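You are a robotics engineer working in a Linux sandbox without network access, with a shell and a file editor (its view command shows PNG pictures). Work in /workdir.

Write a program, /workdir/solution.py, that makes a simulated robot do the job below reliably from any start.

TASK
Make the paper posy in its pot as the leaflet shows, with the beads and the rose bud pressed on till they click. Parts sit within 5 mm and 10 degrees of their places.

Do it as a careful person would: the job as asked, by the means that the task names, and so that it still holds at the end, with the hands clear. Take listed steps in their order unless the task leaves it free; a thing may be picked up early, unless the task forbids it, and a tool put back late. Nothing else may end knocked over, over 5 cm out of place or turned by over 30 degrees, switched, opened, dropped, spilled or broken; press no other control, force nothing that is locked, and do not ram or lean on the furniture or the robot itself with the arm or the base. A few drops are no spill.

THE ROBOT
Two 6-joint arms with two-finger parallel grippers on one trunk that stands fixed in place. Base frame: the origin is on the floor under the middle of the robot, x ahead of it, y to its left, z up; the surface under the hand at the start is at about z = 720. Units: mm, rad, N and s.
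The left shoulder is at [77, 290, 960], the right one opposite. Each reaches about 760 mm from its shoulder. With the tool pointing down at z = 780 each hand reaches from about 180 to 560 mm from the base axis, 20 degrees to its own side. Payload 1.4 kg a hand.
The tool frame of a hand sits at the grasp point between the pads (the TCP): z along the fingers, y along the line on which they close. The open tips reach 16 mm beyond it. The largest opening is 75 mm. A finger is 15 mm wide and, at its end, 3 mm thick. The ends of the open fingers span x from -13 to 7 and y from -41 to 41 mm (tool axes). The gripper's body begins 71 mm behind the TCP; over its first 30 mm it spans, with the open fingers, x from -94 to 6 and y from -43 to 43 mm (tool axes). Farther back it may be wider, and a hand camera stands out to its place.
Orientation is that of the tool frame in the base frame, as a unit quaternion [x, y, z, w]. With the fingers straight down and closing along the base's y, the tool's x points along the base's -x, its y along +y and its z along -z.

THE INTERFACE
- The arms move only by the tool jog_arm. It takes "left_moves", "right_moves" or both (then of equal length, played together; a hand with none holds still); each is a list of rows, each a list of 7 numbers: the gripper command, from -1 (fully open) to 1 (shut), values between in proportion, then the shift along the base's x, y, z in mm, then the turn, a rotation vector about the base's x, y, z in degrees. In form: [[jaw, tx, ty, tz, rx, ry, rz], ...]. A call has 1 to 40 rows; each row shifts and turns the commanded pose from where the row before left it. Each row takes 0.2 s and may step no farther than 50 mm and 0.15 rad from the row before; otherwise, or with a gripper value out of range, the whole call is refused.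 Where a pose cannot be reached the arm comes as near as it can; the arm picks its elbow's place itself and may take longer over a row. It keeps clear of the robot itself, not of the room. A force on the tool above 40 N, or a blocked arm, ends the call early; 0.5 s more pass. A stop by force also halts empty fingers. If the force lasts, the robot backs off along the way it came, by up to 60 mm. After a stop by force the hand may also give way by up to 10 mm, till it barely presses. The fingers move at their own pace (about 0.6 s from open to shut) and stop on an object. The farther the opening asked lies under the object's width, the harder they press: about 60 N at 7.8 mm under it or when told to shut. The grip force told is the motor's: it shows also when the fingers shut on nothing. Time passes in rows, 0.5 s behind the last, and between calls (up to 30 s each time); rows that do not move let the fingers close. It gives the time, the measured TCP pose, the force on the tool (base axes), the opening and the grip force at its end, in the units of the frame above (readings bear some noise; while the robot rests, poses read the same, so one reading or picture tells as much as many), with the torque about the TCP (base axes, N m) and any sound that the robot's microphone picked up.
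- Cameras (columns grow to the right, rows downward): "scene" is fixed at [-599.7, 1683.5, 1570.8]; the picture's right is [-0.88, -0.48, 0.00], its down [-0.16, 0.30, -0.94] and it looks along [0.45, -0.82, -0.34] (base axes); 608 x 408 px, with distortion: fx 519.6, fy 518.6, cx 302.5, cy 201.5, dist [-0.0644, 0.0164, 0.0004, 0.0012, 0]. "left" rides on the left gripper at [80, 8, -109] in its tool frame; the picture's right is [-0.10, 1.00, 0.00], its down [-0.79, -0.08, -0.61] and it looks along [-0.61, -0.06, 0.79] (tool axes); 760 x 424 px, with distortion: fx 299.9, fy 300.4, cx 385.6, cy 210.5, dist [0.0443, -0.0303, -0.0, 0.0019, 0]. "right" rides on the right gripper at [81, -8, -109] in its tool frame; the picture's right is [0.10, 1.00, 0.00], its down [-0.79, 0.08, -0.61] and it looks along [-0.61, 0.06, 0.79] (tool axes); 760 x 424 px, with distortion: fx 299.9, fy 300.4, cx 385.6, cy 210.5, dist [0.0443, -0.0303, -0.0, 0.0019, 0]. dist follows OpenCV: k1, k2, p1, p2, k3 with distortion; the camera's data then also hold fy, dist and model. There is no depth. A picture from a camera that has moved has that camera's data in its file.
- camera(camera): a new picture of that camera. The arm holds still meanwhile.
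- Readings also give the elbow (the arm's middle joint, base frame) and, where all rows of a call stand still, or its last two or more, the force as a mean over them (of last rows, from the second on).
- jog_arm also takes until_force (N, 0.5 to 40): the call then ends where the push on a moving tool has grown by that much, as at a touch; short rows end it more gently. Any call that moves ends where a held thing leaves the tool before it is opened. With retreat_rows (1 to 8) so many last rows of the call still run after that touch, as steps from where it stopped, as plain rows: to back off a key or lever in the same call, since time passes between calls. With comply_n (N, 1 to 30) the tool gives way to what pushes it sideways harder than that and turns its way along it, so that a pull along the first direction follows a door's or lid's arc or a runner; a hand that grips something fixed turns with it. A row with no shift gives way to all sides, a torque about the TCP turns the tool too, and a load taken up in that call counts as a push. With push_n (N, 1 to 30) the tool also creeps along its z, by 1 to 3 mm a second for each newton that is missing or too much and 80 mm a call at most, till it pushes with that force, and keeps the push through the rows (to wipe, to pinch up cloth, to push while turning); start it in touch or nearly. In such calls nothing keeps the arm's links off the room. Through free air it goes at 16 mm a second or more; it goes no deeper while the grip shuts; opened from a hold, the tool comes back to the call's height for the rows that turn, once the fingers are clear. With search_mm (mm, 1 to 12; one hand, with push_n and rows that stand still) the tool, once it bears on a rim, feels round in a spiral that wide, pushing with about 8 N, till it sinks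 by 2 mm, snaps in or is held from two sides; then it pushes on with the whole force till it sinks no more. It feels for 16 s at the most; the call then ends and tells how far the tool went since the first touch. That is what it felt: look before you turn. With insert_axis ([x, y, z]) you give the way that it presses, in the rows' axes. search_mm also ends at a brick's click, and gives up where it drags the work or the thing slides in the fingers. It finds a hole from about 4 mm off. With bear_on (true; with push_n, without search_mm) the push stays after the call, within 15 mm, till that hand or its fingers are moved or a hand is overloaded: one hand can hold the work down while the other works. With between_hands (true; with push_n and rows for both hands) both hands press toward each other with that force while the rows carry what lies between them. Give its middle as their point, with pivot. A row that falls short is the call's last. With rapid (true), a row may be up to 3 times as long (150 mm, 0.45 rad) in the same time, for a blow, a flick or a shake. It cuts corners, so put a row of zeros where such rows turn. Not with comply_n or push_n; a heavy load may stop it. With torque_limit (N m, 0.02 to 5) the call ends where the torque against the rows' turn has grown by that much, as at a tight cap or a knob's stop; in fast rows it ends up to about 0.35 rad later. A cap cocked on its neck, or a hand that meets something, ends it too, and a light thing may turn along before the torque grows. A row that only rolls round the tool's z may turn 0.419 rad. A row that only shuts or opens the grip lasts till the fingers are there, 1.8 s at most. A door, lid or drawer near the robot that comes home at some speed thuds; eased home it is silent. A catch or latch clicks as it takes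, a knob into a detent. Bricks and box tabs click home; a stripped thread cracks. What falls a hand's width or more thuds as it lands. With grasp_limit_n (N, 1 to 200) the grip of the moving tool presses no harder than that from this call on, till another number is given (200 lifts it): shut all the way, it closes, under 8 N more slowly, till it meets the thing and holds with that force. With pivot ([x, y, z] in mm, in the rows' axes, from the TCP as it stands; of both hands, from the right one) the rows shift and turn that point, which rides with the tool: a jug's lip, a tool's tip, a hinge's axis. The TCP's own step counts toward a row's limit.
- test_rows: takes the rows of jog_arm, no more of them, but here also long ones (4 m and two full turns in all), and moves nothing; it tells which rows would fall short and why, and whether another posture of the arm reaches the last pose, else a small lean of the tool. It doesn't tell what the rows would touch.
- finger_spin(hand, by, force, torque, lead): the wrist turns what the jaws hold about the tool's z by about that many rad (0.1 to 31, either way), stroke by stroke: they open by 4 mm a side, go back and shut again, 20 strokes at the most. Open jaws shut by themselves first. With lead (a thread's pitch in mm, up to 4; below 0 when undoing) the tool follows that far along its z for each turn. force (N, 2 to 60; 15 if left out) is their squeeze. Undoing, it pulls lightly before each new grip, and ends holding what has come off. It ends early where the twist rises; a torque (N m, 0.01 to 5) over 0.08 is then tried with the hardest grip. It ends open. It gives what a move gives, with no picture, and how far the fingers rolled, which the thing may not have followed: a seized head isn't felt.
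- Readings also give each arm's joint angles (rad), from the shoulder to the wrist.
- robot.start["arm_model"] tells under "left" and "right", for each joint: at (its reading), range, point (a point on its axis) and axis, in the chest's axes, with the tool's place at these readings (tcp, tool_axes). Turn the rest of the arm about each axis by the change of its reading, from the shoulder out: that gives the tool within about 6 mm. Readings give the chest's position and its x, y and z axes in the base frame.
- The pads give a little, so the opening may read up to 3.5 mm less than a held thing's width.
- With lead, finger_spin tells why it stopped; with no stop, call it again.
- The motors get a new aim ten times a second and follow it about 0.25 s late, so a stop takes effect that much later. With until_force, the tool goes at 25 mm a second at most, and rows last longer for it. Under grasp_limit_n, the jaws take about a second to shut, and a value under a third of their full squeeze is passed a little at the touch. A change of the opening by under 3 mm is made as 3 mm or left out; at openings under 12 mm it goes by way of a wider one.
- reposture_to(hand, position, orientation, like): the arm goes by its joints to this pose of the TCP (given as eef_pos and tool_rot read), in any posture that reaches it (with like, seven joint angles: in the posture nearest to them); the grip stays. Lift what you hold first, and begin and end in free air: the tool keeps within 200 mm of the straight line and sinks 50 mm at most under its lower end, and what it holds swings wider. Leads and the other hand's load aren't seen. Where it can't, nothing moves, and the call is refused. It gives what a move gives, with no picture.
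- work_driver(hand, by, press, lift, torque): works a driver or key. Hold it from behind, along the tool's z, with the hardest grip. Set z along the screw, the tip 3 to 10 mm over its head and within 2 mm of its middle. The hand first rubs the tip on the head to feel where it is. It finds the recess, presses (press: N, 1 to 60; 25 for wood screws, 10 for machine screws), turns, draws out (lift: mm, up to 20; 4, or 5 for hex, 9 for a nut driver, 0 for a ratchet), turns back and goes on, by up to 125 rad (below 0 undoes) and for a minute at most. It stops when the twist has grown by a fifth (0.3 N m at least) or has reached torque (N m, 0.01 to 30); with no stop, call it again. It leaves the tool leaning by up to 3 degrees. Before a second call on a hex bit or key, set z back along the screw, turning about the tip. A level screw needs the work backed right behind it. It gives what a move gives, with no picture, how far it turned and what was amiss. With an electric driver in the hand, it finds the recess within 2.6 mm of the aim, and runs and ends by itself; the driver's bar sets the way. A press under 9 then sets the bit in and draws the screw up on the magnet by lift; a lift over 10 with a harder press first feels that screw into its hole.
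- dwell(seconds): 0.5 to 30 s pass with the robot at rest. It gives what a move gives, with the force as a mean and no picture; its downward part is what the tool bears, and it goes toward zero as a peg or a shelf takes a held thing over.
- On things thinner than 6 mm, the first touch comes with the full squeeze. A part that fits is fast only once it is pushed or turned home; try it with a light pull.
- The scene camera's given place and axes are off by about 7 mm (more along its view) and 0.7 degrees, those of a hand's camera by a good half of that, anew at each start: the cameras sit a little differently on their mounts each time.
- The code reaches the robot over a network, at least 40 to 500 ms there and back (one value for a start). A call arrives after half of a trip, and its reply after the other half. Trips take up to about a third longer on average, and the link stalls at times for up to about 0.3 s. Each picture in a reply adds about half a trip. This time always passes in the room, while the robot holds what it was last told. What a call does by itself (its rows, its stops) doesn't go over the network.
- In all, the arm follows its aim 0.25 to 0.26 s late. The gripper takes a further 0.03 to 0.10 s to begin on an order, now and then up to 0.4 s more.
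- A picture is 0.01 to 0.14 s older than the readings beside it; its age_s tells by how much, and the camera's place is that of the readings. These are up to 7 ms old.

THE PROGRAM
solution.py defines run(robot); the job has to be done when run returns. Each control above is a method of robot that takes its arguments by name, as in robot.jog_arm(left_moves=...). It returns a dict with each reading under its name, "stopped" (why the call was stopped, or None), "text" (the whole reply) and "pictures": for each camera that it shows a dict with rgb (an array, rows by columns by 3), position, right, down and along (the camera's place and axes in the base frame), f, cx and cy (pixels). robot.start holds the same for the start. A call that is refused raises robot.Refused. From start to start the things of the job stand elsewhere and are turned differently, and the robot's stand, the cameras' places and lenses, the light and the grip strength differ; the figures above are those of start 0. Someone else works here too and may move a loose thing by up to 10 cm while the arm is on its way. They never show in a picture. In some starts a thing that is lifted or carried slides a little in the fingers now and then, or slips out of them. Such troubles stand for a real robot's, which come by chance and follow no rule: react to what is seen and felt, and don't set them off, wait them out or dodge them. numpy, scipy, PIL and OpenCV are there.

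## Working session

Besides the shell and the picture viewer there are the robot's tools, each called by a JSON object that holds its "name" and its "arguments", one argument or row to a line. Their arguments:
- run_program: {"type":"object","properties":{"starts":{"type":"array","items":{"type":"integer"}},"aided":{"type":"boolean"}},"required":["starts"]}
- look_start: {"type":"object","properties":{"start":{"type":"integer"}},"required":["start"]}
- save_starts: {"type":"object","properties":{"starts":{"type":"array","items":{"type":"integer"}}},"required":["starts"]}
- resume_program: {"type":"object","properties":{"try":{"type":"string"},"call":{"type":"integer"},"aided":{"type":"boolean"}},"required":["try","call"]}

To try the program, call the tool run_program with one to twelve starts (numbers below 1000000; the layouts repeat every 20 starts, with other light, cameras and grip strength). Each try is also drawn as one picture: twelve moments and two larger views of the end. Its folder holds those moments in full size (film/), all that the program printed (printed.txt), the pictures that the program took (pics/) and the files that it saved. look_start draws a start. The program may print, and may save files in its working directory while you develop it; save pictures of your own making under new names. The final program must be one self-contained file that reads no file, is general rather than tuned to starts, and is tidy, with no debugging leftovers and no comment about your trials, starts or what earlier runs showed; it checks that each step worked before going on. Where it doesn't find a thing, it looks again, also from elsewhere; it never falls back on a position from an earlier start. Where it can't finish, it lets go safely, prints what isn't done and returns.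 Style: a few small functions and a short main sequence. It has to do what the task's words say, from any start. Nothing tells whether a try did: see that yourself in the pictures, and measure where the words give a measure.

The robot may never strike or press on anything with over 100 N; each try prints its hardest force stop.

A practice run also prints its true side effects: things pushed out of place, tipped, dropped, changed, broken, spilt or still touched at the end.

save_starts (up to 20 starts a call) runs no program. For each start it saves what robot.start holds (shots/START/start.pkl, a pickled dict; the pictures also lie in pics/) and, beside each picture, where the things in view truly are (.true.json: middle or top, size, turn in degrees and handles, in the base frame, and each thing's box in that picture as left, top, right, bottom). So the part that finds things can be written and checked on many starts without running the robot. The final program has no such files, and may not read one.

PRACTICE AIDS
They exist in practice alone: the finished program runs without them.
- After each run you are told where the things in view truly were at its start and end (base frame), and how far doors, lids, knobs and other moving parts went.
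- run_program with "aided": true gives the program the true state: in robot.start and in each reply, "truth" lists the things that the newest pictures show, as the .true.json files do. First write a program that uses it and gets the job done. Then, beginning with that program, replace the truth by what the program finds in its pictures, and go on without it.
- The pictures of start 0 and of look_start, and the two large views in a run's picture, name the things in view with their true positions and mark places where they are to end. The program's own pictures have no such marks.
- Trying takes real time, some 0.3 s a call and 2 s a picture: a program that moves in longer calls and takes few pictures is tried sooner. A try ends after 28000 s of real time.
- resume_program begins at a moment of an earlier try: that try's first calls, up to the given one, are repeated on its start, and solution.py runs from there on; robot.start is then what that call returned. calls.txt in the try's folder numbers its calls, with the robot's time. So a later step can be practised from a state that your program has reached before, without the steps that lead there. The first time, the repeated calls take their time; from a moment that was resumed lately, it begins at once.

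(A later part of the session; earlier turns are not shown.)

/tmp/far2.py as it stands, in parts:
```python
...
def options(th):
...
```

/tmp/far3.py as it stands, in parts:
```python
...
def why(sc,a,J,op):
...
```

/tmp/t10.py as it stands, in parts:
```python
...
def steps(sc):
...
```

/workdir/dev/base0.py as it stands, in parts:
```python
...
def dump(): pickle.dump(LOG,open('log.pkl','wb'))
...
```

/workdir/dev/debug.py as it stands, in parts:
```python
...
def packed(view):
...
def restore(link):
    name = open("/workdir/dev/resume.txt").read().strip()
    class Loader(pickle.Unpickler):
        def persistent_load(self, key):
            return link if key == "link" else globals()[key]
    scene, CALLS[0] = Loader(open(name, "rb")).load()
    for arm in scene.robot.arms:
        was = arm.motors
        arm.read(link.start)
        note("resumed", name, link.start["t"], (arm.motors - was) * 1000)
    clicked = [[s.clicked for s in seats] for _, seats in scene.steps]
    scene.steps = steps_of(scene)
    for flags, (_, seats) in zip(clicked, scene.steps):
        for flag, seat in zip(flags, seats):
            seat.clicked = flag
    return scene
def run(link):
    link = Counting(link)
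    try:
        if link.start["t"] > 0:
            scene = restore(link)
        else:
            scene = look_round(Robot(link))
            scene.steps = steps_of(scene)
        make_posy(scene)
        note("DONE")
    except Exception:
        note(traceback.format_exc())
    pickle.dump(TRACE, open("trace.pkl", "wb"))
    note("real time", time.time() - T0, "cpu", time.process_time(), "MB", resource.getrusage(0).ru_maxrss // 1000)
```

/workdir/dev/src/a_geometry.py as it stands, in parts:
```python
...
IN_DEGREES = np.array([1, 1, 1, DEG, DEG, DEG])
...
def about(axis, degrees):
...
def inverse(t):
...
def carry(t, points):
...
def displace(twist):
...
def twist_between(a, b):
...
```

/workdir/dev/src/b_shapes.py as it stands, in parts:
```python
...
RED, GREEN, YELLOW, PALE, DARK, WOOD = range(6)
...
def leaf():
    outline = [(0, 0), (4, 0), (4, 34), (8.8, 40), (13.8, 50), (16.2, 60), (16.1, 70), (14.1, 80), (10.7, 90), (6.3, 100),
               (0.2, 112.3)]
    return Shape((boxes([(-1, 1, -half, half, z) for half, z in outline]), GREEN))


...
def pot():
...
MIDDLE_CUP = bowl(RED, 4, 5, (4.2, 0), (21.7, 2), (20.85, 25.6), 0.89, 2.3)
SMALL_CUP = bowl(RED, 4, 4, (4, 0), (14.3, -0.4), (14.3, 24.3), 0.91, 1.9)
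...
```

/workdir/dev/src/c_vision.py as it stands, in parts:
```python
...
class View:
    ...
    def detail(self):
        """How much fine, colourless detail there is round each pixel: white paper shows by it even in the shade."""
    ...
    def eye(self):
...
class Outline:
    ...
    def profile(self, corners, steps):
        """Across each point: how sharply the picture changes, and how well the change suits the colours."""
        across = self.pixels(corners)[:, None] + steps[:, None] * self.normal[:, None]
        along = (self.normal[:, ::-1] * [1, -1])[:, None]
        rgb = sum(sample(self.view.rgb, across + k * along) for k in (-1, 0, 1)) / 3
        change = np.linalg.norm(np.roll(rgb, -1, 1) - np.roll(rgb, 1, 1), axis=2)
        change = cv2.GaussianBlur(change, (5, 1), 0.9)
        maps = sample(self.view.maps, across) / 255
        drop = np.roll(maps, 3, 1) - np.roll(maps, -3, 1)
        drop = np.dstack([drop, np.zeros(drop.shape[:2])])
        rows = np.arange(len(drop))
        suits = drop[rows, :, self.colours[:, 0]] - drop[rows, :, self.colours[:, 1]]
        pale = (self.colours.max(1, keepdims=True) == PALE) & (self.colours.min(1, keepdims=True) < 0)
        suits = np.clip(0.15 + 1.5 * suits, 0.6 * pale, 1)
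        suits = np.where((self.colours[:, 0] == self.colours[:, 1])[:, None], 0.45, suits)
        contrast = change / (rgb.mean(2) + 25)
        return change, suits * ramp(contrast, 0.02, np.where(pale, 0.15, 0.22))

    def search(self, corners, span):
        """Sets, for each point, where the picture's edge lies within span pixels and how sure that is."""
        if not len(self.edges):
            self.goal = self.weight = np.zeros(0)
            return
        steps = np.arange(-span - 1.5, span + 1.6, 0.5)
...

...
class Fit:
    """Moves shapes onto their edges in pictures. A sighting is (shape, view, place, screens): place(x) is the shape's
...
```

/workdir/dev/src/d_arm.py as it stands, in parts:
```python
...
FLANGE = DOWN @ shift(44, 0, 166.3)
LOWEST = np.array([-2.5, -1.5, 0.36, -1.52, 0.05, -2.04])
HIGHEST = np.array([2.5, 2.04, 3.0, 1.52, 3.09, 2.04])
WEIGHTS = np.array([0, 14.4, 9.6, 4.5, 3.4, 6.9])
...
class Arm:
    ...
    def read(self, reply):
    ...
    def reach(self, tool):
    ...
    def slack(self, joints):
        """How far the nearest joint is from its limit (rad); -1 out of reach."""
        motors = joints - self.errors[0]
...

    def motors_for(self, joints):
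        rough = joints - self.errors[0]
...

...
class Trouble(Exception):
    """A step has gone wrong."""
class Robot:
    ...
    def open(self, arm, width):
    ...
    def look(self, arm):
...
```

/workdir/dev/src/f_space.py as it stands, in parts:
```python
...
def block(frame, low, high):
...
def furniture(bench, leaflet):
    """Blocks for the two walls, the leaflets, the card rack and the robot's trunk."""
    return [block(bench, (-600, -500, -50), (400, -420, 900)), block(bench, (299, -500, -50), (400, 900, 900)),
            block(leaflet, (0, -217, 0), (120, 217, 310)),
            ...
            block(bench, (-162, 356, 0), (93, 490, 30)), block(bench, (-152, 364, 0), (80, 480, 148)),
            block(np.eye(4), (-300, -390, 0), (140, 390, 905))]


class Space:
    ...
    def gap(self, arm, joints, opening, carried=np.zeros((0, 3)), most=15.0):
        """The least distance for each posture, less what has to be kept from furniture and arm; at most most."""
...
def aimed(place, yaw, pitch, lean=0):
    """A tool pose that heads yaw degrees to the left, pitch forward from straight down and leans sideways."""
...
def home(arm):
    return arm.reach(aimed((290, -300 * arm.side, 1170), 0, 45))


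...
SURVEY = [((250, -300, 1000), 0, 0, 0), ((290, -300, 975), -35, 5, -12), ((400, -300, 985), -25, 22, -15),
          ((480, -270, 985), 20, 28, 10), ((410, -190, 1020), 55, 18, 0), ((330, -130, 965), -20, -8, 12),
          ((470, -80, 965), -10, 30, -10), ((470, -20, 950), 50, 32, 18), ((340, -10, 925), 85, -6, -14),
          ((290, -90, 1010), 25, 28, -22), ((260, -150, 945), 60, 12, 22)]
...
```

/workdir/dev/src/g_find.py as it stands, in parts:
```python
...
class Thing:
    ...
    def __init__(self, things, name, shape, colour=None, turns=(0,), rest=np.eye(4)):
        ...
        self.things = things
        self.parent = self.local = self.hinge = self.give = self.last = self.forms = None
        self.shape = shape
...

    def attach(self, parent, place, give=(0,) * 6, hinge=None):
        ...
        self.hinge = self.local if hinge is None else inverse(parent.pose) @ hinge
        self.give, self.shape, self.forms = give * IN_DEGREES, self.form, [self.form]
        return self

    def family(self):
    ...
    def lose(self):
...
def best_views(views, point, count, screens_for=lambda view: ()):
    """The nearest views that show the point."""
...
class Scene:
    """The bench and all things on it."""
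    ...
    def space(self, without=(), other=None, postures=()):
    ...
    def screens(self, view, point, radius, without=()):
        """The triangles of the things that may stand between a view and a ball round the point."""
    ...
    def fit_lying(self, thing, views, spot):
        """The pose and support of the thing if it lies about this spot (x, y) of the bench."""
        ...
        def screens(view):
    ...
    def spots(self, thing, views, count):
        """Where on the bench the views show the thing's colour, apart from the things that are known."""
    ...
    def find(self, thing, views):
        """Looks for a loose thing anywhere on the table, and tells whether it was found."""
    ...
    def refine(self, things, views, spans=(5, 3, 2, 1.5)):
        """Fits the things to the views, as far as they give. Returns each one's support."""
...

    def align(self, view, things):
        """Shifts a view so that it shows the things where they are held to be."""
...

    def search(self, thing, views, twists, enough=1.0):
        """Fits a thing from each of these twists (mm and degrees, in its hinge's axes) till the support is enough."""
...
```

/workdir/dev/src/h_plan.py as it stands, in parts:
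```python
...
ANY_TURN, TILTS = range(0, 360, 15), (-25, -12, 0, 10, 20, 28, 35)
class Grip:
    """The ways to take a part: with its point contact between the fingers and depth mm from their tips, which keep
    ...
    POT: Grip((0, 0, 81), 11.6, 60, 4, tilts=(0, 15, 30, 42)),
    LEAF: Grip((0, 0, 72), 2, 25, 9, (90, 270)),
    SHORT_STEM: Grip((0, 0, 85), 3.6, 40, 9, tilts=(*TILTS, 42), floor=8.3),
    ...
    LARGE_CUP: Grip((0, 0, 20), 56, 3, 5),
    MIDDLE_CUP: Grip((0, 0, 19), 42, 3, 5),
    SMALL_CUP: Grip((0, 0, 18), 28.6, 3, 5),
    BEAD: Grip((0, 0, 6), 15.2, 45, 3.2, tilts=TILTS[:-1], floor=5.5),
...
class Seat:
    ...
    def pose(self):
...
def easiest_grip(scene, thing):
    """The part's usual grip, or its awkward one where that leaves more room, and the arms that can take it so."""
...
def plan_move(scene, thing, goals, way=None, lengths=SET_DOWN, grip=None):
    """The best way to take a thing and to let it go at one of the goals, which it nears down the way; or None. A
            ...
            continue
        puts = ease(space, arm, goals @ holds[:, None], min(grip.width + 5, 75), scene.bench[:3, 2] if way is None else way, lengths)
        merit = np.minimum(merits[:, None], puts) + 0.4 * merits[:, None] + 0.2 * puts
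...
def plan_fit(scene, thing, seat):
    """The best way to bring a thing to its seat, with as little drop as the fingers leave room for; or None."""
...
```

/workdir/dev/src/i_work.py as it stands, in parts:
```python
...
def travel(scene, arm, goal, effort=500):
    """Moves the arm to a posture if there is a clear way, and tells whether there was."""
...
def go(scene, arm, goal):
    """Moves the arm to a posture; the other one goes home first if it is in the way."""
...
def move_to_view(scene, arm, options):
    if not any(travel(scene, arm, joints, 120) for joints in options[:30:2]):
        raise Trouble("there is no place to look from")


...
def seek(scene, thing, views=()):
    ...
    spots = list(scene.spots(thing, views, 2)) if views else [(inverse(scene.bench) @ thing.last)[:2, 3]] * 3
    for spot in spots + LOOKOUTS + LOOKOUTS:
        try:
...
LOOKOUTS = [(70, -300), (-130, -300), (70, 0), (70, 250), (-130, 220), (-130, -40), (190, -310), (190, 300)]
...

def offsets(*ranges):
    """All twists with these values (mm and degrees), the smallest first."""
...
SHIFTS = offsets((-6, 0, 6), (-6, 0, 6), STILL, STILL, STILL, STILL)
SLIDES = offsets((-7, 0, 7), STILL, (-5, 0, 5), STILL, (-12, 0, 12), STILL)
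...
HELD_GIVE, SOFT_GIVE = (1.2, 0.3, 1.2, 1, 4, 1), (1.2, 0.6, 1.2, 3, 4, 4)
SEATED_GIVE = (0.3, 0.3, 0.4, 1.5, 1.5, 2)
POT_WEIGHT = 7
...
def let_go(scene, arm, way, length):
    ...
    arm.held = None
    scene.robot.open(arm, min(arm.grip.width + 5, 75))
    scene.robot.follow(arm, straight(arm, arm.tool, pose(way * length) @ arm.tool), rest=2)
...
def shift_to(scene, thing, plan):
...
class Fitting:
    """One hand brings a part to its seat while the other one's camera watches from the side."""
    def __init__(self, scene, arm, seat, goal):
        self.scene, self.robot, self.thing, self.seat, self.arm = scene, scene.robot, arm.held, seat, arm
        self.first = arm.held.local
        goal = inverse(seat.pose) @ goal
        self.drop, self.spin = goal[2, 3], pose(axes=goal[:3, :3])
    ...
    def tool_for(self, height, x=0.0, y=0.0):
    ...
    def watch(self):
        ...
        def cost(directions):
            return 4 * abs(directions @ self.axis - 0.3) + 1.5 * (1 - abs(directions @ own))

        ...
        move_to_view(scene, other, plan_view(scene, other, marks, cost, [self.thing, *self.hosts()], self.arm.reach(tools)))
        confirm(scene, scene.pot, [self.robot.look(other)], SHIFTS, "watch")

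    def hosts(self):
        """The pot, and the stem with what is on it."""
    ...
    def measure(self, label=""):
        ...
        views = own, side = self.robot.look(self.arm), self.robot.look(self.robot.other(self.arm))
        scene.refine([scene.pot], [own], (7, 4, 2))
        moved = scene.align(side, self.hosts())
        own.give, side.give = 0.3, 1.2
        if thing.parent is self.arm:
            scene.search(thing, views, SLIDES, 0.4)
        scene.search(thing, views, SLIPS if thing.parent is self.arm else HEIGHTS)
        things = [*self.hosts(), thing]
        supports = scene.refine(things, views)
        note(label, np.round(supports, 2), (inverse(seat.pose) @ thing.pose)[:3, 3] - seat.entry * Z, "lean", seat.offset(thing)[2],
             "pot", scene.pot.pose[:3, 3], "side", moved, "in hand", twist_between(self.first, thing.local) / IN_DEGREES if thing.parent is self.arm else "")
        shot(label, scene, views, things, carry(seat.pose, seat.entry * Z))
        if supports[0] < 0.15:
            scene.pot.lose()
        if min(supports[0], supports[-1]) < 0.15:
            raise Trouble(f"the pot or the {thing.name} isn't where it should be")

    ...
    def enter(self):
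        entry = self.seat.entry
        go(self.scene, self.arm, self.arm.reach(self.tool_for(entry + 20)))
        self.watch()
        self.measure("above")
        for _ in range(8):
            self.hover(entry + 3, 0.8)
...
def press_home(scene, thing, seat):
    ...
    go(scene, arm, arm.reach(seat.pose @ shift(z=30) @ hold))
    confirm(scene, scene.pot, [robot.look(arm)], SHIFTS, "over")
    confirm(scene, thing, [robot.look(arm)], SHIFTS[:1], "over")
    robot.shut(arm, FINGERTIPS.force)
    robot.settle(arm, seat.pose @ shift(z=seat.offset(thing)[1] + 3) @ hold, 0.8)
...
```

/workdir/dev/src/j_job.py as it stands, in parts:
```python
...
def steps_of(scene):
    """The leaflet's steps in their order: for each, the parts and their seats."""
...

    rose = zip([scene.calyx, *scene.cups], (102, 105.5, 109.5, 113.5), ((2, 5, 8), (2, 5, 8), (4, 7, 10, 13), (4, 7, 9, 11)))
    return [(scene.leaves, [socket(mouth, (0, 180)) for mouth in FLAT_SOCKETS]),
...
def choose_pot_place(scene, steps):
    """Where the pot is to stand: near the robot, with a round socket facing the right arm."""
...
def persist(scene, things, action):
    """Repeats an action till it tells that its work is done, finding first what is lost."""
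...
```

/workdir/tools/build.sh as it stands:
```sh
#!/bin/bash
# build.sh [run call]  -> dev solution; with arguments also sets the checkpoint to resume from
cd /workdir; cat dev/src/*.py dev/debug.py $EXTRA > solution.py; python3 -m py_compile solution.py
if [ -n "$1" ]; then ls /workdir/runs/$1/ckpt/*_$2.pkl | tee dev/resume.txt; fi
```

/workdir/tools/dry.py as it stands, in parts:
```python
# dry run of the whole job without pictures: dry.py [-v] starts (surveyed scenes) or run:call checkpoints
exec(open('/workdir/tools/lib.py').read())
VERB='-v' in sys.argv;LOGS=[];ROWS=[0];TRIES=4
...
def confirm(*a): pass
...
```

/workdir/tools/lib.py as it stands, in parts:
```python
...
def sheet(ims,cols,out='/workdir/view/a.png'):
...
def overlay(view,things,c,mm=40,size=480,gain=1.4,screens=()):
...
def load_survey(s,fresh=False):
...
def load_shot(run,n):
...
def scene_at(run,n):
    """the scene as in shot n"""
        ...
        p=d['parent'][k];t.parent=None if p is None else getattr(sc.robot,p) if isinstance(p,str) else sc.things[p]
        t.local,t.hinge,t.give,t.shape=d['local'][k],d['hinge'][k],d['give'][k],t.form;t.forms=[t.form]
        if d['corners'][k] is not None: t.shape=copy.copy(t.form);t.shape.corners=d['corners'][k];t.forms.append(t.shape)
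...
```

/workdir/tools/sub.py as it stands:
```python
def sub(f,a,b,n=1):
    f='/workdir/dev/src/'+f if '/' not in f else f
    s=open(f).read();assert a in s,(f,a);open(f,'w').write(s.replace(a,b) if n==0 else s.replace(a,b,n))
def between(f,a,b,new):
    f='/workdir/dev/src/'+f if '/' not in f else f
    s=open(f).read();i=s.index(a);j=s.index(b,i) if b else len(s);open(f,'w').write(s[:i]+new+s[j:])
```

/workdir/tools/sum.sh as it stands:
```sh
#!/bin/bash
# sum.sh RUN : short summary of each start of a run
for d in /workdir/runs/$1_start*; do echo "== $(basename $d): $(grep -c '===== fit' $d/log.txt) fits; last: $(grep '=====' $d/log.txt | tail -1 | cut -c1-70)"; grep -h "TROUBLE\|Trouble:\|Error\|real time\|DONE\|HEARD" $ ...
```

```bash
cd /workdir && export OMP_NUM_THREADS=1 OPENBLAS_NUM_THREADS=1 && python3 - <<'E'
exec(open('/workdir/tools/sub.py').read())
sub('b_shapes.py','outline = [(0, 0), (4, 0), (4, 34),','outline = [(0, 0), (2.2, 0), (4, 3), (4, 34),')
sub('d_arm.py','''LOWEST = np.array([-2.5, -1.5, 0.36, -1.52, 0.05, -2.04])
HIGHEST = np.array([2.5, 2.04, 3.0, 1.52, 3.09, 2.04])''','''LOWEST = np.array([-1.0, -0.9, 0.36, -1.52, 0.2, -2.04])
HIGHEST = np.array([1.7, 2.04, 2.8, 1.52, 2.94, 2.04])''')
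between('d_arm.py','        """How far the nearest joint is from its limit','    def motors_for','''        """How far the nearest joint is from its limit, or the wrist from being over the arm's foot (rad); -1 out of reach."""
        motors = joints - self.errors[0]
        upper, fore, hand = np.moveaxis(np.cumsum(motors[..., 1:4], axis=-1), -1, 0)
        radius = 20 + 264 * np.sin(upper) + 245 * np.sin(fore) - 60 * np.cos(fore) + 74 * np.sin(hand)
        return np.nan_to_num(np.minimum(np.minimum(motors - LOWEST, HIGHEST - motors).min(-1), (radius - 80) / 250), nan=-1)

''')
sub('f_space.py','block(bench, (-600, -500, -50), (400, -420, 900))','block(bench, (-900, -500, -50), (400, -420, 900))')
sub('f_space.py','(140, 390, 905)','(150, 390, 915)')
sub('h_plan.py','LEAF: Grip((0, 0, 72), 2, 25, 9, (90, 270)),','LEAF: Grip((0, 0, 72), 2, 25, 9, (90, 270), TILTS[2:]),')
sub('h_plan.py','min(grip.width + 5, 75), scene.bench','min(grip.width + 4, 75), scene.bench')
sub('i_work.py','min(arm.grip.width + 5, 75)','min(arm.grip.width + 3, 75)')
sub('j_job.py','((2, 5, 8), (2, 5, 8), (4, 7, 10, 13), (4, 7, 9, 11))','((2, 5, 8), (2, 5, 8), (11, 13), (9, 11))')
sub('i_work.py','''    if not any(travel(scene, arm, joints, 120) for joints in options[:30:2]):
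        raise Trouble("there is no place to look from")
''','''    for joints in options[:40:2]:
        with contextlib.suppress(Trouble):
            if travel(scene, arm, joints, 120):
                return
    raise Trouble("there is no place to look from")
''')
sub('i_work.py','''4 * abs(directions @ self.axis - 0.3) + 1.5 * (1 - abs(directions @ own))''','''3 * abs(directions @ self.axis - 0.3) + 8 * (1 - abs(directions @ own)) ** 2''')
sub('i_work.py','''        confirm(scene, scene.pot, [self.robot.look(other)], SHIFTS, "watch")
''','')
sub('i_work.py','''        go(self.scene, self.arm, self.arm.reach(self.tool_for(entry + 20)))
        self.watch()
''','''        go(self.scene, self.arm, self.arm.reach(self.tool_for(entry + 20)))
        confirm(self.scene, self.scene.pot, [self.robot.look(self.arm)], SHIFTS, "pot")
        self.watch()
''')
sub('i_work.py','''        if thing.parent is self.arm:
            scene.search(thing, views, SLIDES, 0.4)
''','''        if thing.parent is self.arm:
            thing.straighten(CLAMPED * (not self.arm.grip.soft))
            scene.search(thing, views, SLIDES, 0.4)
''')
sub('i_work.py','SEATED_GIVE = ','CLAMPED = np.array([0, 1, 0, 1, 0, 1])\nSEATED_GIVE = ')
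sub('g_find.py','''        self.give, self.shape, self.forms = give * IN_DEGREES, self.form, [self.form]
        return self
''','''        self.give, self.shape, self.forms, self.first = give * IN_DEGREES, self.form, [self.form], self.local
        return self

    def straighten(self, which):
        """Takes back these components of what it seems to have moved since it was attached."""
        twist = twist_between(np.eye(4), inverse(self.hinge) @ self.local @ inverse(self.first) @ self.hinge)
        self.local = self.hinge @ displace(twist * (1 - which)) @ inverse(self.hinge) @ self.first
''')
sub('g_find.py','self.last = self.forms = None','self.last = self.forms = self.first = None')
sub('i_work.py','        self.first = arm.held.local\n','')
sub('i_work.py','twist_between(self.first, thing.local)','twist_between(thing.first, thing.local)')
sub('i_work.py','for spot in spots + LOOKOUTS + LOOKOUTS:','for spot in spots + LOOKOUTS:')
sub('/workdir/dev/debug.py','''            scene.steps = steps_of(scene)
        make_posy''','''            scene.steps = steps_of(scene)
            if os.path.exists("/workdir/dev/rose_only"):
                scene.pot_place = choose_pot_place(scene, scene.steps)
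                for thing in scene.loose[1:]:
                    persist(scene, [thing], functools.partial(make_room, scene, thing))
                shift_to(scene, scene.pot, plan_move(scene, scene.pot, np.array([scene.pot_place @ about(Z, a) for a in (0, 120, 240)]), grip=easiest_grip(scene, scene.pot)[0]))
                scene.steps = scene.steps[4:]
        make_posy''')
sub('/workdir/dev/debug.py','def run(link):','''_seek, SEEKS = seek, [0]
def seek(*a):
    try:
        return _seek(*a)
    except Trouble:
        SEEKS[0] += 1
        if SEEKS[0] > 0:
            raise RuntimeError("seek failed")
        raise
def run(link):''')
sub('/workdir/tools/lib.py',"t.shape=d['local'][k],d['hinge'][k],d['give'][k],t.form;t.forms=[t.form]","t.shape=d['local'][k],d['hinge'][k],d['give'][k],t.form;t.forms=[t.form];t.first=t.local")
E
cat > /tmp/a5.py <<'E'
exec(open('/workdir/tools/lib.py').read())
exec(open('/tmp/far3.py').read().split("if __name__")[0].split('\n',1)[1])
sc,V=scene_at('020_start15',52);L,R=sc.robot.left,sc.robot.right;th=L.held
for seat in sc.steps[1][1]:
    plan=plan_fit(sc,th,seat)
    if plan is None: continue
    f=Fitting(sc,L,seat,plan.goal);j=L.reach(f.tool_for(42));print(plan.merit,j,L.slack(j),sc.space(other=R).gap(L,j,3,L.carried),why(sc,L,j,3))
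print(R.slack(home(R)),[R.slack(R.reach(aimed(p,*a))).round(2) for p,*a in SURVEY])
E
python3 /tmp/a5.py; timeout 500 python3 tools/dry.py 020_start14: 020_start15:
```

```text
14.681745137286613 [ 0.63  0.44  1.67  0.61  0.96 -1.03] 0.7644634956636289 [-0.48] []
18.72 [ 1.14  0.92  0.81  1.15  1.82 -0.48] 0.3713572817180153 [2.58] []
0.23060360027960303 [np.float64(0.12), np.float64(0.17), np.float64(0.36), np.float64(0.55), np.float64(0.25), np.float64(0.31), np.float64(0.33), np.float64(0.55), np.float64(0.3), np.float64(0.36), np.float64(0.32)]
020_start14: DONE cpu 66 rows s 947 moves 7 low ['press home bud right 9.8 0'] []
020_start15: DONE cpu 65 rows s 869 moves 4 low ['press home bud right 9.9 0'] []
```

```bash
cd /workdir && sed -i 's/aimed((290, -300 \* arm.side, 1170), 0, 45)/aimed((290, -345 * arm.side, 1170), -10 * arm.side, 45)/' dev/src/f_space.py && python3 - <<'E'
exec(open('/workdir/tools/sub.py').read())
sub('/workdir/dev/debug.py','def run(link):','''_survey = survey
def survey(robot):
    views = _survey(robot)
    pickle.dump(dict(start=robot.link.start, views=[dict(packed(v), picture=v.picture) for v in views]), open("survey.pkl", "wb"))
    return views
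def run(link):''')
E
touch dev/rose_only; tools/build.sh; df -h /workdir | tail -1
```

```text
/dev/vda        252G  5.6G   76G   7% /
```

{"name": "run_program", "arguments": {
  "starts": [11,12,16,18]
}}

```text
start 11: the program ran to its end; ended at 950 s after 426 calls; force stops 0; side effects: py bud is still touched; picture: runs/021_start11/film.png
truly, at the start (base frame, mm): posy pot middle [554.0, -94.0, 763.0], turned 93.0 degrees; paper leaf middle [539.0, -207.0, 782.0], turned 0.0 degrees; paper leaf middle [539.0, -273.0, 782.0], turned 0.0 degrees; paper leaf middle [539.0, -339.0, 782.0], turned 0.0 degrees; short stem middle [540.0, 202.0, 770.0], turned -90.0 degrees; star flower middle [377.0, 35.0, 728.0], turned -13.0 degrees; short stem middle [540.0, 152.0, 770.0], turned -90.0 degrees; star flower middle [378.0, -280.0, 728.0], turned -139.0 degrees; short stem middle [540.0, 102.0, 770.0], turned -90.0 degrees; star flower middle [387.0, -366.0, 728.0], turned -177.0 degrees; long stem middle [540.0, 52.0, 791.0], turned -90.0 degrees; rose calyx middle [366.0, 114.0, 725.0], turned 44.0 degrees; large petal cup middle [347.0, -56.0, 733.0], turned 81.0 degrees; middle petal cup middle [474.0, 15.0, 733.0], turned 90.0 degrees; small petal cup middle [452.0, -234.0, 732.0], turned -132.0 degrees; yellow bead middle [458.0, -37.0, 727.0], turned -10.0 degrees
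truly, at the end (base frame, mm): posy pot middle [394.0, -104.0, 763.0], turned 120.0 degrees; paper leaf middle [539.0, -207.0, 782.0], turned 0.0 degrees; paper leaf middle [539.0, -273.0, 782.0], turned 0.0 degrees; paper leaf middle [539.0, -339.0, 782.0], turned 0.0 degrees; short stem middle [540.0, 202.0, 770.0], turned -90.0 degrees; short stem middle [540.0, 152.0, 770.0], turned -90.0 degrees; star flower middle [378.0, -280.0, 728.0], turned -139.0 degrees; short stem middle [540.0, 102.0, 770.0], turned -90.0 degrees; star flower middle [387.0, -366.0, 728.0], turned -177.0 degrees; long stem middle [393.0, -104.0, 848.0], turned 179.0 degrees; rose calyx middle [394.0, -104.0, 890.0], turned 27.0 degrees; large petal cup middle [392.0, -105.0, 902.0], turned 36.0 degrees; middle petal cup middle [391.0, -105.0, 906.0], turned 73.0 degrees; small petal cup middle [391.0, -105.0, 910.0], turned 166.0 degrees; yellow bead middle [446.0, -413.0, 727.0], turned -99.0 degrees; yellow bead middle [477.0, 82.0, 727.0], turned 134.0 degrees

start 12: the program ran to its end; ended at 620 s after 310 calls; force stops 0; side effects: py middle is still touched; picture: runs/021_start12/film.png
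truly, at the start (base frame, mm): posy pot middle [493.0, -44.0, 763.0], turned 104.0 degrees; paper leaf middle [489.0, -207.0, 782.0], turned 0.0 degrees; paper leaf middle [489.0, -273.0, 782.0], turned 0.0 degrees; paper leaf middle [489.0, -339.0, 782.0], turned 0.0 degrees; short stem middle [490.0, 202.0, 770.0], turned -90.0 degrees; star flower middle [410.0, -337.0, 728.0], turned 132.0 degrees; short stem middle [490.0, 152.0, 770.0], turned -90.0 degrees; star flower middle [296.0, -351.0, 728.0], turned -169.0 degrees; short stem middle [490.0, 102.0, 770.0], turned -90.0 degrees; star flower middle [665.0, -361.0, 728.0], turned -7.0 degrees; long stem middle [490.0, 52.0, 791.0], turned -90.0 degrees; rose calyx middle [417.0, 161.0, 725.0], turned 133.0 degrees; large petal cup middle [311.0, 0.0, 733.0], turned -179.0 degrees; middle petal cup middle [384.0, -110.0, 733.0], turned -122.0 degrees; small petal cup middle [525.0, -144.0, 732.0], turned 20.0 degrees; yellow bead middle [562.0, -269.0, 727.0], turned -140.0 degrees
truly, at the end (base frame, mm): posy pot middle [404.0, -101.0, 763.0], turned 122.0 degrees; paper leaf middle [489.0, -207.0, 782.0], turned 0.0 degrees; paper leaf middle [489.0, -273.0, 782.0], turned 0.0 degrees; paper leaf middle [489.0, -339.0, 782.0], turned 0.0 degrees; short stem middle [490.0, 202.0, 770.0], turned -90.0 degrees; short stem middle [490.0, 152.0, 770.0], turned -90.0 degrees; star flower middle [296.0, -351.0, 728.0], turned -169.0 degrees; short stem middle [490.0, 102.0, 770.0], turned -90.0 degrees; star flower middle [665.0, -361.0, 728.0], turned -7.0 degrees; long stem middle [404.0, -101.0, 848.0], turned 8.0 degrees; rose calyx middle [404.0, -99.0, 890.0], turned 62.0 degrees; large petal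 cup middle [403.0, -102.0, 902.0], turned 169.0 degrees; middle petal cup middle [404.0, -101.0, 937.0], turned -148.0 degrees; small petal cup middle [404.0, -102.0, 940.0], turned 61.0 degrees; yellow bead middle [562.0, -269.0, 727.0], turned -140.0 degrees; yellow bead middle [336.0, 157.0, 727.0], turned -38.0 degrees

start 16: the program ran to its end; ended at 273 s after 84 calls; force stops 0; side effects: none; picture: runs/021_start16/film.png
truly, at the start (base frame, mm): posy pot middle [528.0, -204.0, 763.0], turned -5.0 degrees; paper leaf middle [539.0, -307.0, 782.0], turned 0.0 degrees; paper leaf middle [539.0, -373.0, 782.0], turned 0.0 degrees; paper leaf middle [539.0, -439.0, 782.0], turned 0.0 degrees; short stem middle [540.0, 102.0, 770.0], turned -90.0 degrees; star flower middle [319.0, -122.0, 728.0], turned -83.0 degrees; short stem middle [540.0, 52.0, 770.0], turned -90.0 degrees; star flower middle [625.0, -443.0, 728.0], turned -60.0 degrees; short stem middle [540.0, 2.0, 770.0], turned -90.0 degrees; star flower middle [483.0, -521.0, 728.0], turned 71.0 degrees; long stem middle [540.0, -48.0, 791.0], turned -90.0 degrees; rose calyx middle [393.0, -93.0, 725.0], turned 5.0 degrees; large petal cup middle [409.0, 7.0, 733.0], turned -97.0 degrees; middle petal cup middle [576.0, 150.0, 733.0], turned 176.0 degrees; small petal cup middle [418.0, -210.0, 732.0], turned -47.0 degrees; yellow bead middle [476.0, -109.0, 727.0], turned 171.0 degrees
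truly, at the end (base frame, mm): posy pot middle [528.0, -204.0, 763.0], turned -5.0 degrees; paper leaf middle [539.0, -307.0, 782.0], turned 0.0 degrees; paper leaf middle [539.0, -373.0, 782.0], turned 0.0 degrees; paper leaf middle [539.0, -439.0, 782.0], turned 0.0 degrees; short stem middle [540.0, 102.0, 770.0], turned -90.0 degrees; star flower middle [319.0, -122.0, 728.0], turned -83.0 degrees; short stem middle [540.0, 52.0, 770.0], turned -90.0 degrees; star flower middle [625.0, -443.0, 728.0], turned -60.0 degrees; short stem middle [540.0, 2.0, 770.0], turned -90.0 degrees; star flower middle [483.0, -521.0, 728.0], turned 71.0 degrees; long stem middle [540.0, -48.0, 791.0], turned -90.0 degrees; rose calyx middle [393.0, -93.0, 725.0], turned 5.0 degrees; large petal cup middle [409.0, 7.0, 733.0], turned -97.0 degrees; middle petal cup middle [576.0, 150.0, 733.0], turned 176.0 degrees; small petal cup middle [418.0, -210.0, 732.0], turned -47.0 degrees; yellow bead middle [476.0, -109.0, 727.0], turned 171.0 degrees

start 18: the program ran to its end; ended at 1052 s after 441 calls; force stops 0; side effects: py bud is still touched; picture: runs/021_start18/film.png
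truly, at the start (base frame, mm): posy pot middle [573.0, -106.0, 763.0], turned -178.0 degrees; paper leaf middle [539.0, -257.0, 782.0], turned 0.0 degrees; paper leaf middle [539.0, -323.0, 782.0], turned 0.0 degrees; paper leaf middle [539.0, -389.0, 782.0], turned 0.0 degrees; short stem middle [540.0, 152.0, 770.0], turned -90.0 degrees; star flower middle [477.0, -414.0, 728.0], turned -145.0 degrees; short stem middle [540.0, 102.0, 770.0], turned -90.0 degrees; star flower middle [352.0, -453.0, 728.0], turned 91.0 degrees; short stem middle [540.0, 52.0, 770.0], turned -90.0 degrees; star flower middle [635.0, -434.0, 728.0], turned -33.0 degrees; long stem middle [540.0, 2.0, 791.0], turned -90.0 degrees; rose calyx middle [434.0, 97.0, 725.0], turned -52.0 degrees; large petal cup middle [400.0, -1.0, 733.0], turned 33.0 degrees; middle petal cup middle [434.0, -228.0, 733.0], turned -118.0 degrees; small petal cup middle [426.0, -163.0, 732.0], turned 129.0 degrees; yellow bead middle [468.0, -36.0, 727.0], turned -87.0 degrees
truly, at the end (base frame, mm): posy pot middle [392.0, -43.0, 763.0], turned 129.0 degrees; paper leaf middle [539.0, -257.0, 782.0], turned 0.0 degrees; paper leaf middle [539.0, -323.0, 782.0], turned 0.0 degrees; paper leaf middle [539.0, -389.0, 782.0], turned 0.0 degrees; short stem middle [540.0, 152.0, 770.0], turned -90.0 degrees; star flower middle [477.0, -414.0, 728.0], turned -145.0 degrees; short stem middle [540.0, 102.0, 770.0], turned -90.0 degrees; short stem middle [540.0, 52.0, 770.0], turned -90.0 degrees; star flower middle [635.0, -434.0, 728.0], turned -33.0 degrees; long stem middle [392.0, -43.0, 848.0], turned -122.0 degrees; rose calyx middle [392.0, -41.0, 890.0], turned 109.0 degrees; large petal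 cup middle [392.0, -43.0, 902.0], turned -38.0 degrees; middle petal cup middle [392.0, -43.0, 906.0], turned -149.0 degrees; small petal cup middle [392.0, -43.0, 910.0], turned 70.0 degrees; yellow bead middle [415.0, -442.0, 727.0], turned 177.0 degrees; yellow bead middle [357.0, 77.0, 727.0], turned 118.0 degrees
```

```bash
cd /workdir && tools/sum.sh 021; python3 tools/fits.py 021 | cut -c1-140 | sed "s/_start//; s/[(')]//g"
```

```text
== 021_start11: 13 fits; last: [77] 932 ===== fit bud left 15.73 tilt 76.53 drop 5.0
      8  694 TROUBLE the pot isn't where it should be
      1 <run_path>.Trouble: the bud isn't done after 9 tries
      1  950 real time 996.18 cpu 103.34 MB 385
== 021_start12: 5 fits; last:  514 ===== fit small cup right 15.74 tilt 10.0 drop 9.0
      1  585 TROUBLE the pot or the small cup isn't where it should be
      8  591 TROUBLE there is no way to push the small cup home
      1 <run_path>.Trouble: the small cup isn't done after 9 tries
      1  619 real time 651.1 cpu 75.31 MB 352
== 021_start16: 0 fits; last: 
      1 <run_path>.Trouble: the star flower isn't to be found
      1     raise RuntimeError("seek failed")
      1 RuntimeError: seek failed
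      1  272 real time 235.88 cpu 47.76 MB 415
== 021_start18: 14 fits; last: [74]1032 ===== fit bud right 15.6 tilt 58.25 drop 7.0
      9  746 TROUBLE the pot isn't where it should be
      1 <run_path>.Trouble: the bud isn't done after 9 tries
      1 1052 real time 1106.15 cpu 101.71 MB 365
02111 stem       l t 28 n 1 rub 0 |  0.2  0.0 -1.0  0.2  0.0  0.2 | fed  0.2  0.3 -5.9 | rel 0.61, -0.2 -0.1 -22.3, 0.19
02111 calyx      r t  0 n 1 rub 0 | -1.0  0.4  0.7  0.1  0.2 -0.5 | fed  0.1  0.2 -4.4 | rel 0.65, -0.1  0.0 -27.3, 0.14
02111 large cup  r t 10 n 1 rub 0 | -0.5  0.3  0.8  0.1 -1.1  0.8 | fed  0.3 -0.6 -3.4 | rel 0.6, -0.1 -0.4 -23.9, 1.09
02111 middle cup r t 10 n 1 rub 0 | -0.5  0.2  0.4 -0.3 -0.8 -0.8 | fed -0.3 -0.1 -2.7 | rel 0.31,  0.1 -0.4 -19.8, 0.49
02111 small cup  r t 20 n 1 rub 0 | -0.1 -0.2 -0.0  2.7  0.1  3.0 | fed  0.2  0.0 -4.8 | rel 0.28,  0.1  0.1 -15.3, 0.76
02111 bud        l t 78 n 0 rub 0 |  | fed  | rel 
02111 bud        l t 77 n 0 rub 0 |  | fed  | rel 
02111 bud        l t 77 n 0 rub 0 |  | fed  | rel 
02111 bud        l t 77 n 0 rub 0 |  | fed  | rel 
02111 bud        l t 77 n 0 rub 0 |  | fed  | rel 
02111 bud        l t 77 n 0 rub 0 |  | fed  | rel 
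02111 bud        l t 77 n 0 rub 0 |  | fed  | rel 
02111 bud        l t 77 n 0 rub 0 |  | fed  | rel 
02112 stem       r t 28 n 1 rub 0 | -0.6  0.4 -0.9 -0.0 -0.4  0.1 | fed  0.0  0.4 -6.3 | rel 0.51, -0.1 -0.1 -21.9, 0.27
02112 calyx      l t 20 n 1 rub 0 | -0.5  0.1  0.5  0.6 -0.4  1.5 | fed  0.1  0.3 -8.0 | rel 0.59, -0.0 -0.4 -27.4, 0.13
02112 large cup  r t 10 n 2 rub 1 | -0.9  0.3  0.5 -0.2 -0.6 -0.1 | fed  0.3 -0.5 -12.4 | rel 0.64, -0.2  0.2 -23.6, 0.31
02112 middle cup r t 10 n 1 rub 0 |  0.9  0.0 -0.7  0.9 -0.1  1.1 | fed -0.1  0.1 -2.9 | rel 0.3,  0.1 -0.2 -19.9, 0.08
02112 small cup  r t 10 n 1 rub 0 | -1.2  0.9 -1.0 -3.6 -0.5  2.2 | fed  0.1 -0.2 -6.9 | rel 0.09, -0.1 -0.1 -19.0, 1.1
02118 stem       r t 28 n 1 rub 0 | -0.5 -0.2 -3.1  1.7  0.2  2.6 | fed  0.2 -0.1 -4.6 | rel 0.71, -0.0  0.1 -22.1, 0.18
02118 calyx      l t 20 n 1 rub 1 | -1.2  0.2  2.1  0.3 -5.0  0.1 | fed -0.2  0.0 -16.7 | rel 0.66, -0.3  0.3 -27.2, 0.14
02118 large cup  r t 10 n 1 rub 1 | -0.5  0.1 -0.0 -0.4 -1.4  0.6 | fed  0.7  0.1 -10.4 | rel 0.6,  0.8  0.2 -23.6, 0.71
02118 middle cup r t 10 n 1 rub 1 |  0.9  0.7 -0.3 -0.6 -0.5  0.4 | fed -0.2  0.4 -8.3 | rel 0.37,  0.3  0.1 -19.9, 0.36
02118 small cup  r t 10 n 1 rub 0 |  0.1  0.2  0.1  0.4  1.1  0.9 | fed -0.7 -0.5 -7.3 | rel 0.19,  0.1 -0.1 -15.8, 2.48
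02118 bud        r t 57 n 0 rub 0 |  | fed  | rel 
02118 bud        r t 58 n 0 rub 0 |  | fed  | rel 
02118 bud        r t 58 n 0 rub 0 |  | fed  | rel 
02118 bud        r t 58 n 0 rub 0 |  | fed  | rel 
02118 bud        r t 58 n 0 rub 0 |  | fed  | rel 
02118 bud        r t 58 n 0 rub 0 |  | fed  | rel 
02118 bud        r t 58 n 0 rub 0 |  | fed  | rel 
02118 bud        r t 58 n 0 rub 0 |  | fed  | rel 
02118 bud        r t 58 n 0 rub 0 |  | fed  | rel 
```

```bash
cd /workdir && export OMP_NUM_THREADS=1 OPENBLAS_NUM_THREADS=1; grep "fit small cup" -A20 runs/021_start12/log.txt | cut -c1-190; grep -m1 "fit bud" -A12 runs/021_start11/log.txt | cut -c1-160; python3 - <<'E'
import re
for r in ('021_start12','021_start11','021_start18'):
    s=open(f'/workdir/runs/{r}/log.txt').read();b=s[s.index('fit small cup'):];print(r,re.findall(r'\[(\d+)\]',b)[:11])
E
```

```text
 514 ===== fit small cup right 15.74 tilt 10.0 drop 9.0
 528 seen small cup 0.59 [-0.63  0.26  0.05  0.02 -0.    0.87]
[45] 532 close small cup 0.62 [-0.29 -0.36  0.08  0.03 -0.    1.29]
[46] 539 gripped 1.0 20.0 [0.31 0.61 0.69]
 541 lifted 20.0
 541 lifted small cup 0.46 [ 0.86  0.79  0.66 -0.16 -0.42  0.26]
[47] 548 pot pot 0.5 [-0.06 -0.18  0.23 -0.    0.   -0.11]
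[48] 560 above [0.5  0.54 0.44 0.28 0.34 0.52] [ 1.18  0.25 22.34] lean 4.15 pot [386.14 -96.62 715.51] side [-1.84  1.39  0.5 ] in hand [-1.5   1.23 -0.6  -3.85 -1.07 -0.97]
[49] 565 near [0.5  0.51 0.48 0.26 0.35 0.45] [ 0.19 -0.42  3.47] lean 0.46 pot [386.28 -96.65 715.92] side [-2.06  1.54  0.35] in hand [-1.57  1.11 -0.96 -3.51 -1.43  0.9 ]
[50] 573   hover 0.51
 575   advanced [-0.18  0.41 -3.72] [-0.8 -2.1 -0.7]
 576   advanced [ 0.56  0.34 -7.34] [-0.3  1.   0.4]
 576 fed [0.51 0.5  0.47 0.27 0.38 0.37] [ 0.13 -0.16 -6.86] lean 0.73 pot [385.69 -96.69 715.55] side [-1.43  1.78  0.41] in hand [-1.23  0.88 -1.   -3.59 -0.45  2.25]
[51] 582 down [0.02 1.07 7.84] [2.  2.6 0.6]
 585 released [0.5  0.48 0.48 0.04 0.45 0.09] [ -0.07  -0.08 -18.99] lean 1.1 pot [385.98 -96.54 715.73] side [-1.32  1.44 -0.48] in hand 
[52] 585 TROUBLE the pot or the small cup isn't where it should be
 591 TROUBLE there is no way to push the small cup home
 594 TROUBLE there is no way to push the small cup home
 598 TROUBLE there is no way to push the small cup home
 601 TROUBLE there is no way to push the small cup home
 605 TROUBLE there is no way to push the small cup home
[60] 655 ===== fit bud left 15.37 tilt 78.0 drop 5.0
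 673 seen bud 0.74 [0.95 1.18 0.23 0.   0.   0.27]
[61] 676 close bud 0.71 [-0.02  0.04  0.24 -0.   -0.   -0.17]
[62] 683 gripped 0.79 16.0 [-2.65  0.57 -1.72]
 685 lifted 16.0
 685 lifted bud 0.64 [-0.02  0.22 -0.46  1.4  -0.44 -0.01]
[63] 694 pot pot 0.0 [ 0. -0.  0. -0. -0. -0.]
[64] 694 TROUBLE the pot isn't where it should be
 716 pot [ 388. -107.] 0.52
[65] 716 ===== fit bud left 15.73 tilt 76.53 drop 5.0
 730 pot pot 0.0 [ 0.  0.  0.  0.  0. -0.]
[66] 730 TROUBLE the pot isn't where it should be
 752 pot [ 388. -106.] 0.52
021_start12 ['45', '46', '47', '48', '49', '50', '51', '52', '0']
021_start11 ['48', '49', '50', '51', '52', '53', '54', '55', '56', '57', '58']
021_start18 ['48', '49', '50', '51', '52', '53', '54', '55', '56', '57', '58']
```

```bash
cd /workdir && export OMP_NUM_THREADS=1 OPENBLAS_NUM_THREADS=1 && python3 tools/show.py 021_start12 45,50,51,52,53 45 320 1 4 2>&1 | tail -1; cp view/a.png view/b.png; python3 tools/show.py 021_start11 53,55,60,64 45 320 1 4
```

```text
IndexError: list index out of range
```

View /workdir/view/b.png

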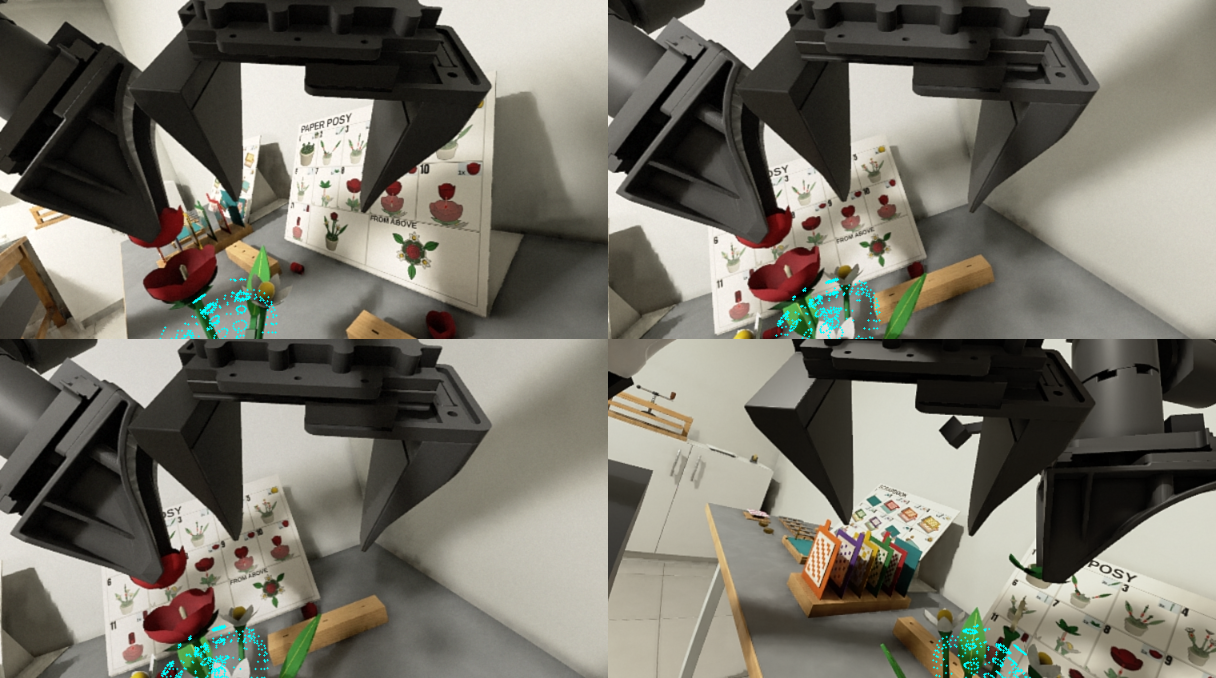

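View /workdir/view/a.png

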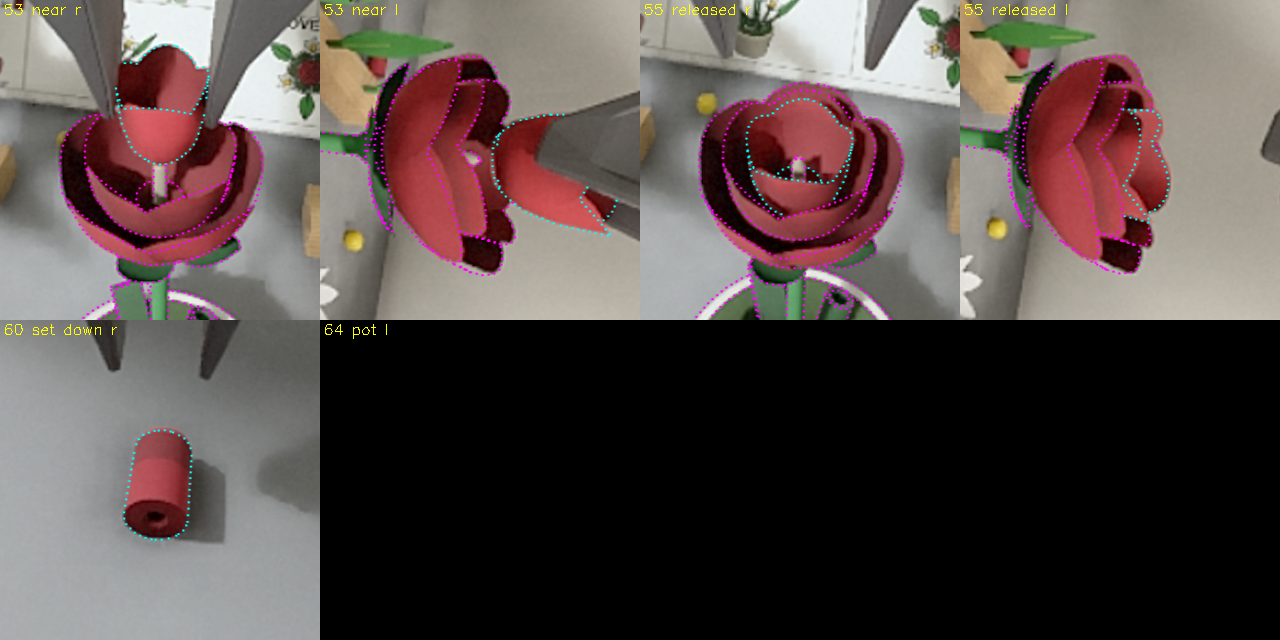

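```bash
cd /workdir && export OMP_NUM_THREADS=1 OPENBLAS_NUM_THREADS=1 && python3 - <<'E'
exec(open('/workdir/tools/sub.py').read())
sub('h_plan.py','''    MIDDLE_CUP: Grip((0, 0, 19), 42, 3, 5),
    SMALL_CUP: Grip((0, 0, 18), 28.6, 3, 5),''','''    MIDDLE_CUP: Grip((0, 0, 20), 42, 3, 4),
    SMALL_CUP: Grip((0, 0, 20), 28.6, 3, 4),''')
sub('j_job.py','(11, 13), (9, 11))','(11, 13), (10, 11))')
sub('c_vision.py','''        suits = np.clip(0.15 + 1.5 * suits, 0.6 * pale, 1)
''','''        nested = (self.colours.max(1, keepdims=True) == RED) * np.minimum(np.roll(maps, 3, 1), np.roll(maps, -3, 1))[..., RED]
        suits = np.clip(0.15 + 1.5 * suits, 0.6 * pale + 0.45 * nested, 1)
''')
sub('i_work.py','''        confirm(self.scene, self.scene.pot, [self.robot.look(self.arm)], SHIFTS, "pot")
''','''        check_pot(self.scene, self.robot.look(self.arm))
''')
sub('i_work.py','''def offsets(*ranges):''','''def check_pot(scene, view):
    if best_views([view], carry(scene.pot.pose, 30 * Z), 1):
        confirm(scene, scene.pot, [view], SHIFTS, "pot")


def offsets(*ranges):''')
sub('i_work.py','''    confirm(scene, scene.pot, [robot.look(arm)], SHIFTS, "over")
    confirm(scene, thing, [robot.look(arm)], SHIFTS[:1], "over")
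''','''    view = robot.look(arm)
    check_pot(scene, view)
    confirm(scene, thing, [view], SHIFTS[:1], "over")
''')
sub('i_work.py','''        scene.refine([scene.pot], [own], (7, 4, 2))
        moved = scene.align(side, self.hosts())
''','''        scene.pot.local = inverse(scene.bench) @ pose(scene.misplacement(own, self.hosts(), [2.5, 2.5, 1])) @ scene.pot.pose
        moved = scene.misplacement(side, self.hosts(), [3, 3, 3])
        side.camera, side.jaws = pose(-moved) @ side.camera, side.jaws - moved
''')
between('g_find.py','    def align(self','    def search(self','''    def misplacement(self, view, things, sigma):
        """The shift by which a view shows the things off their poses."""
        return Fit([(thing.shape, view, lambda x, t=thing.pose: pose(x) @ t, self.screens(view, thing.centre, thing.radius, [thing]))
                    for thing in things], sigma, (7, 4, 2, 1.5)).x

''')
sub('i_work.py','''        if supports[0] < 0.15:
            scene.pot.lose()
        if min(supports[0], supports[-1]) < 0.15:
''','''        if max(supports[:-1]) < 0.2:
            scene.pot.lose()
        if max(supports[:-1]) < 0.2 or supports[-1] < 0.17:
''')
E
cat > /tmp/a6.py <<'E'
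exec(open('/workdir/tools/lib.py').read())
for run,ns in (('021_start11',[49,55]),('021_start18',[55]),('021_start12',[44,52]),('020_start14',[157])):
  for n in ns:
    sc,V=scene_at(run,n);d,_=load_shot(run,n);ths=[sc.things[k] for k in d['which']]
    print(run,n,d['label'],[t.name for t in ths][-1],np.round(sc.refine(ths,V),2))
robot,views=load_survey(16);sc=Scene(robot,views,robot.points)
for th in sc.loose: sc.find(th,views)
th=sc.flowers[2];print(sc.spots(th,views,10));spot=carry(inverse(sc.bench),[315,-123,715])[:2];print(spot,sc.fit_lying(th,views,spot)[1])
c=carry(sc.bench,[*spot,8]);bv=best_views(views,c,6)
sheet([overlay(v,[],c,60,300) for v in bv]+[np.dstack([cv2.resize(v.detail[::-1,::-1],(300,167))]*3) for v in bv[:2]],4)
E
python3 /tmp/a6.py
```

```text
021_start11 49 close small cup [0.72]
021_start11 55 released small cup [0.5  0.52 0.54 0.31 0.53 0.37]
021_start18 55 released small cup [0.51 0.54 0.38 0.25 0.23 0.22]
021_start12 44 released middle cup [0.51 0.55 0.6  0.4  0.41]
021_start12 52 released small cup [0.5  0.49 0.46 0.07 0.45 0.12]
020_start14 157 released middle cup [0.45 0.39 0.05 0.58 0.07]
calibrated 504 2215 0.23 [0.02 0.01 0.01 0.01 0.02 0.02]
bench [ 534.71 -173.91  714.82] [-0.42  0.31  0.02] 0.34
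pot [ 523. -206.] 0.5
large cup [404.   5.] 0.66
middle cup [571. 150.] 0.55
small cup [ 413. -212.] 0.66
bud [ 361. -518.] 0.88
calyx [385. -95.] 0.58
star flower [ 479. -523.] 0.48
star flower [ 620. -445.] 0.49
star flower [829.  72.] 0.19
bead [ 470. -111.] 0.77
bead [626. 108.] 0.77
bead [ 453. -297.] 0.81
[[-240.   49.]
 [ 288.  253.]
 [ 288.  352.]
 [ 288. -353.]
 [ 192.  253.]
 [ -90.  178.]
 [  63.  301.]
 [  48. -410.]
 [  60. -221.]
 [  -3. -410.]]
[-219.69   51.  ] 0.5995487245852872
```

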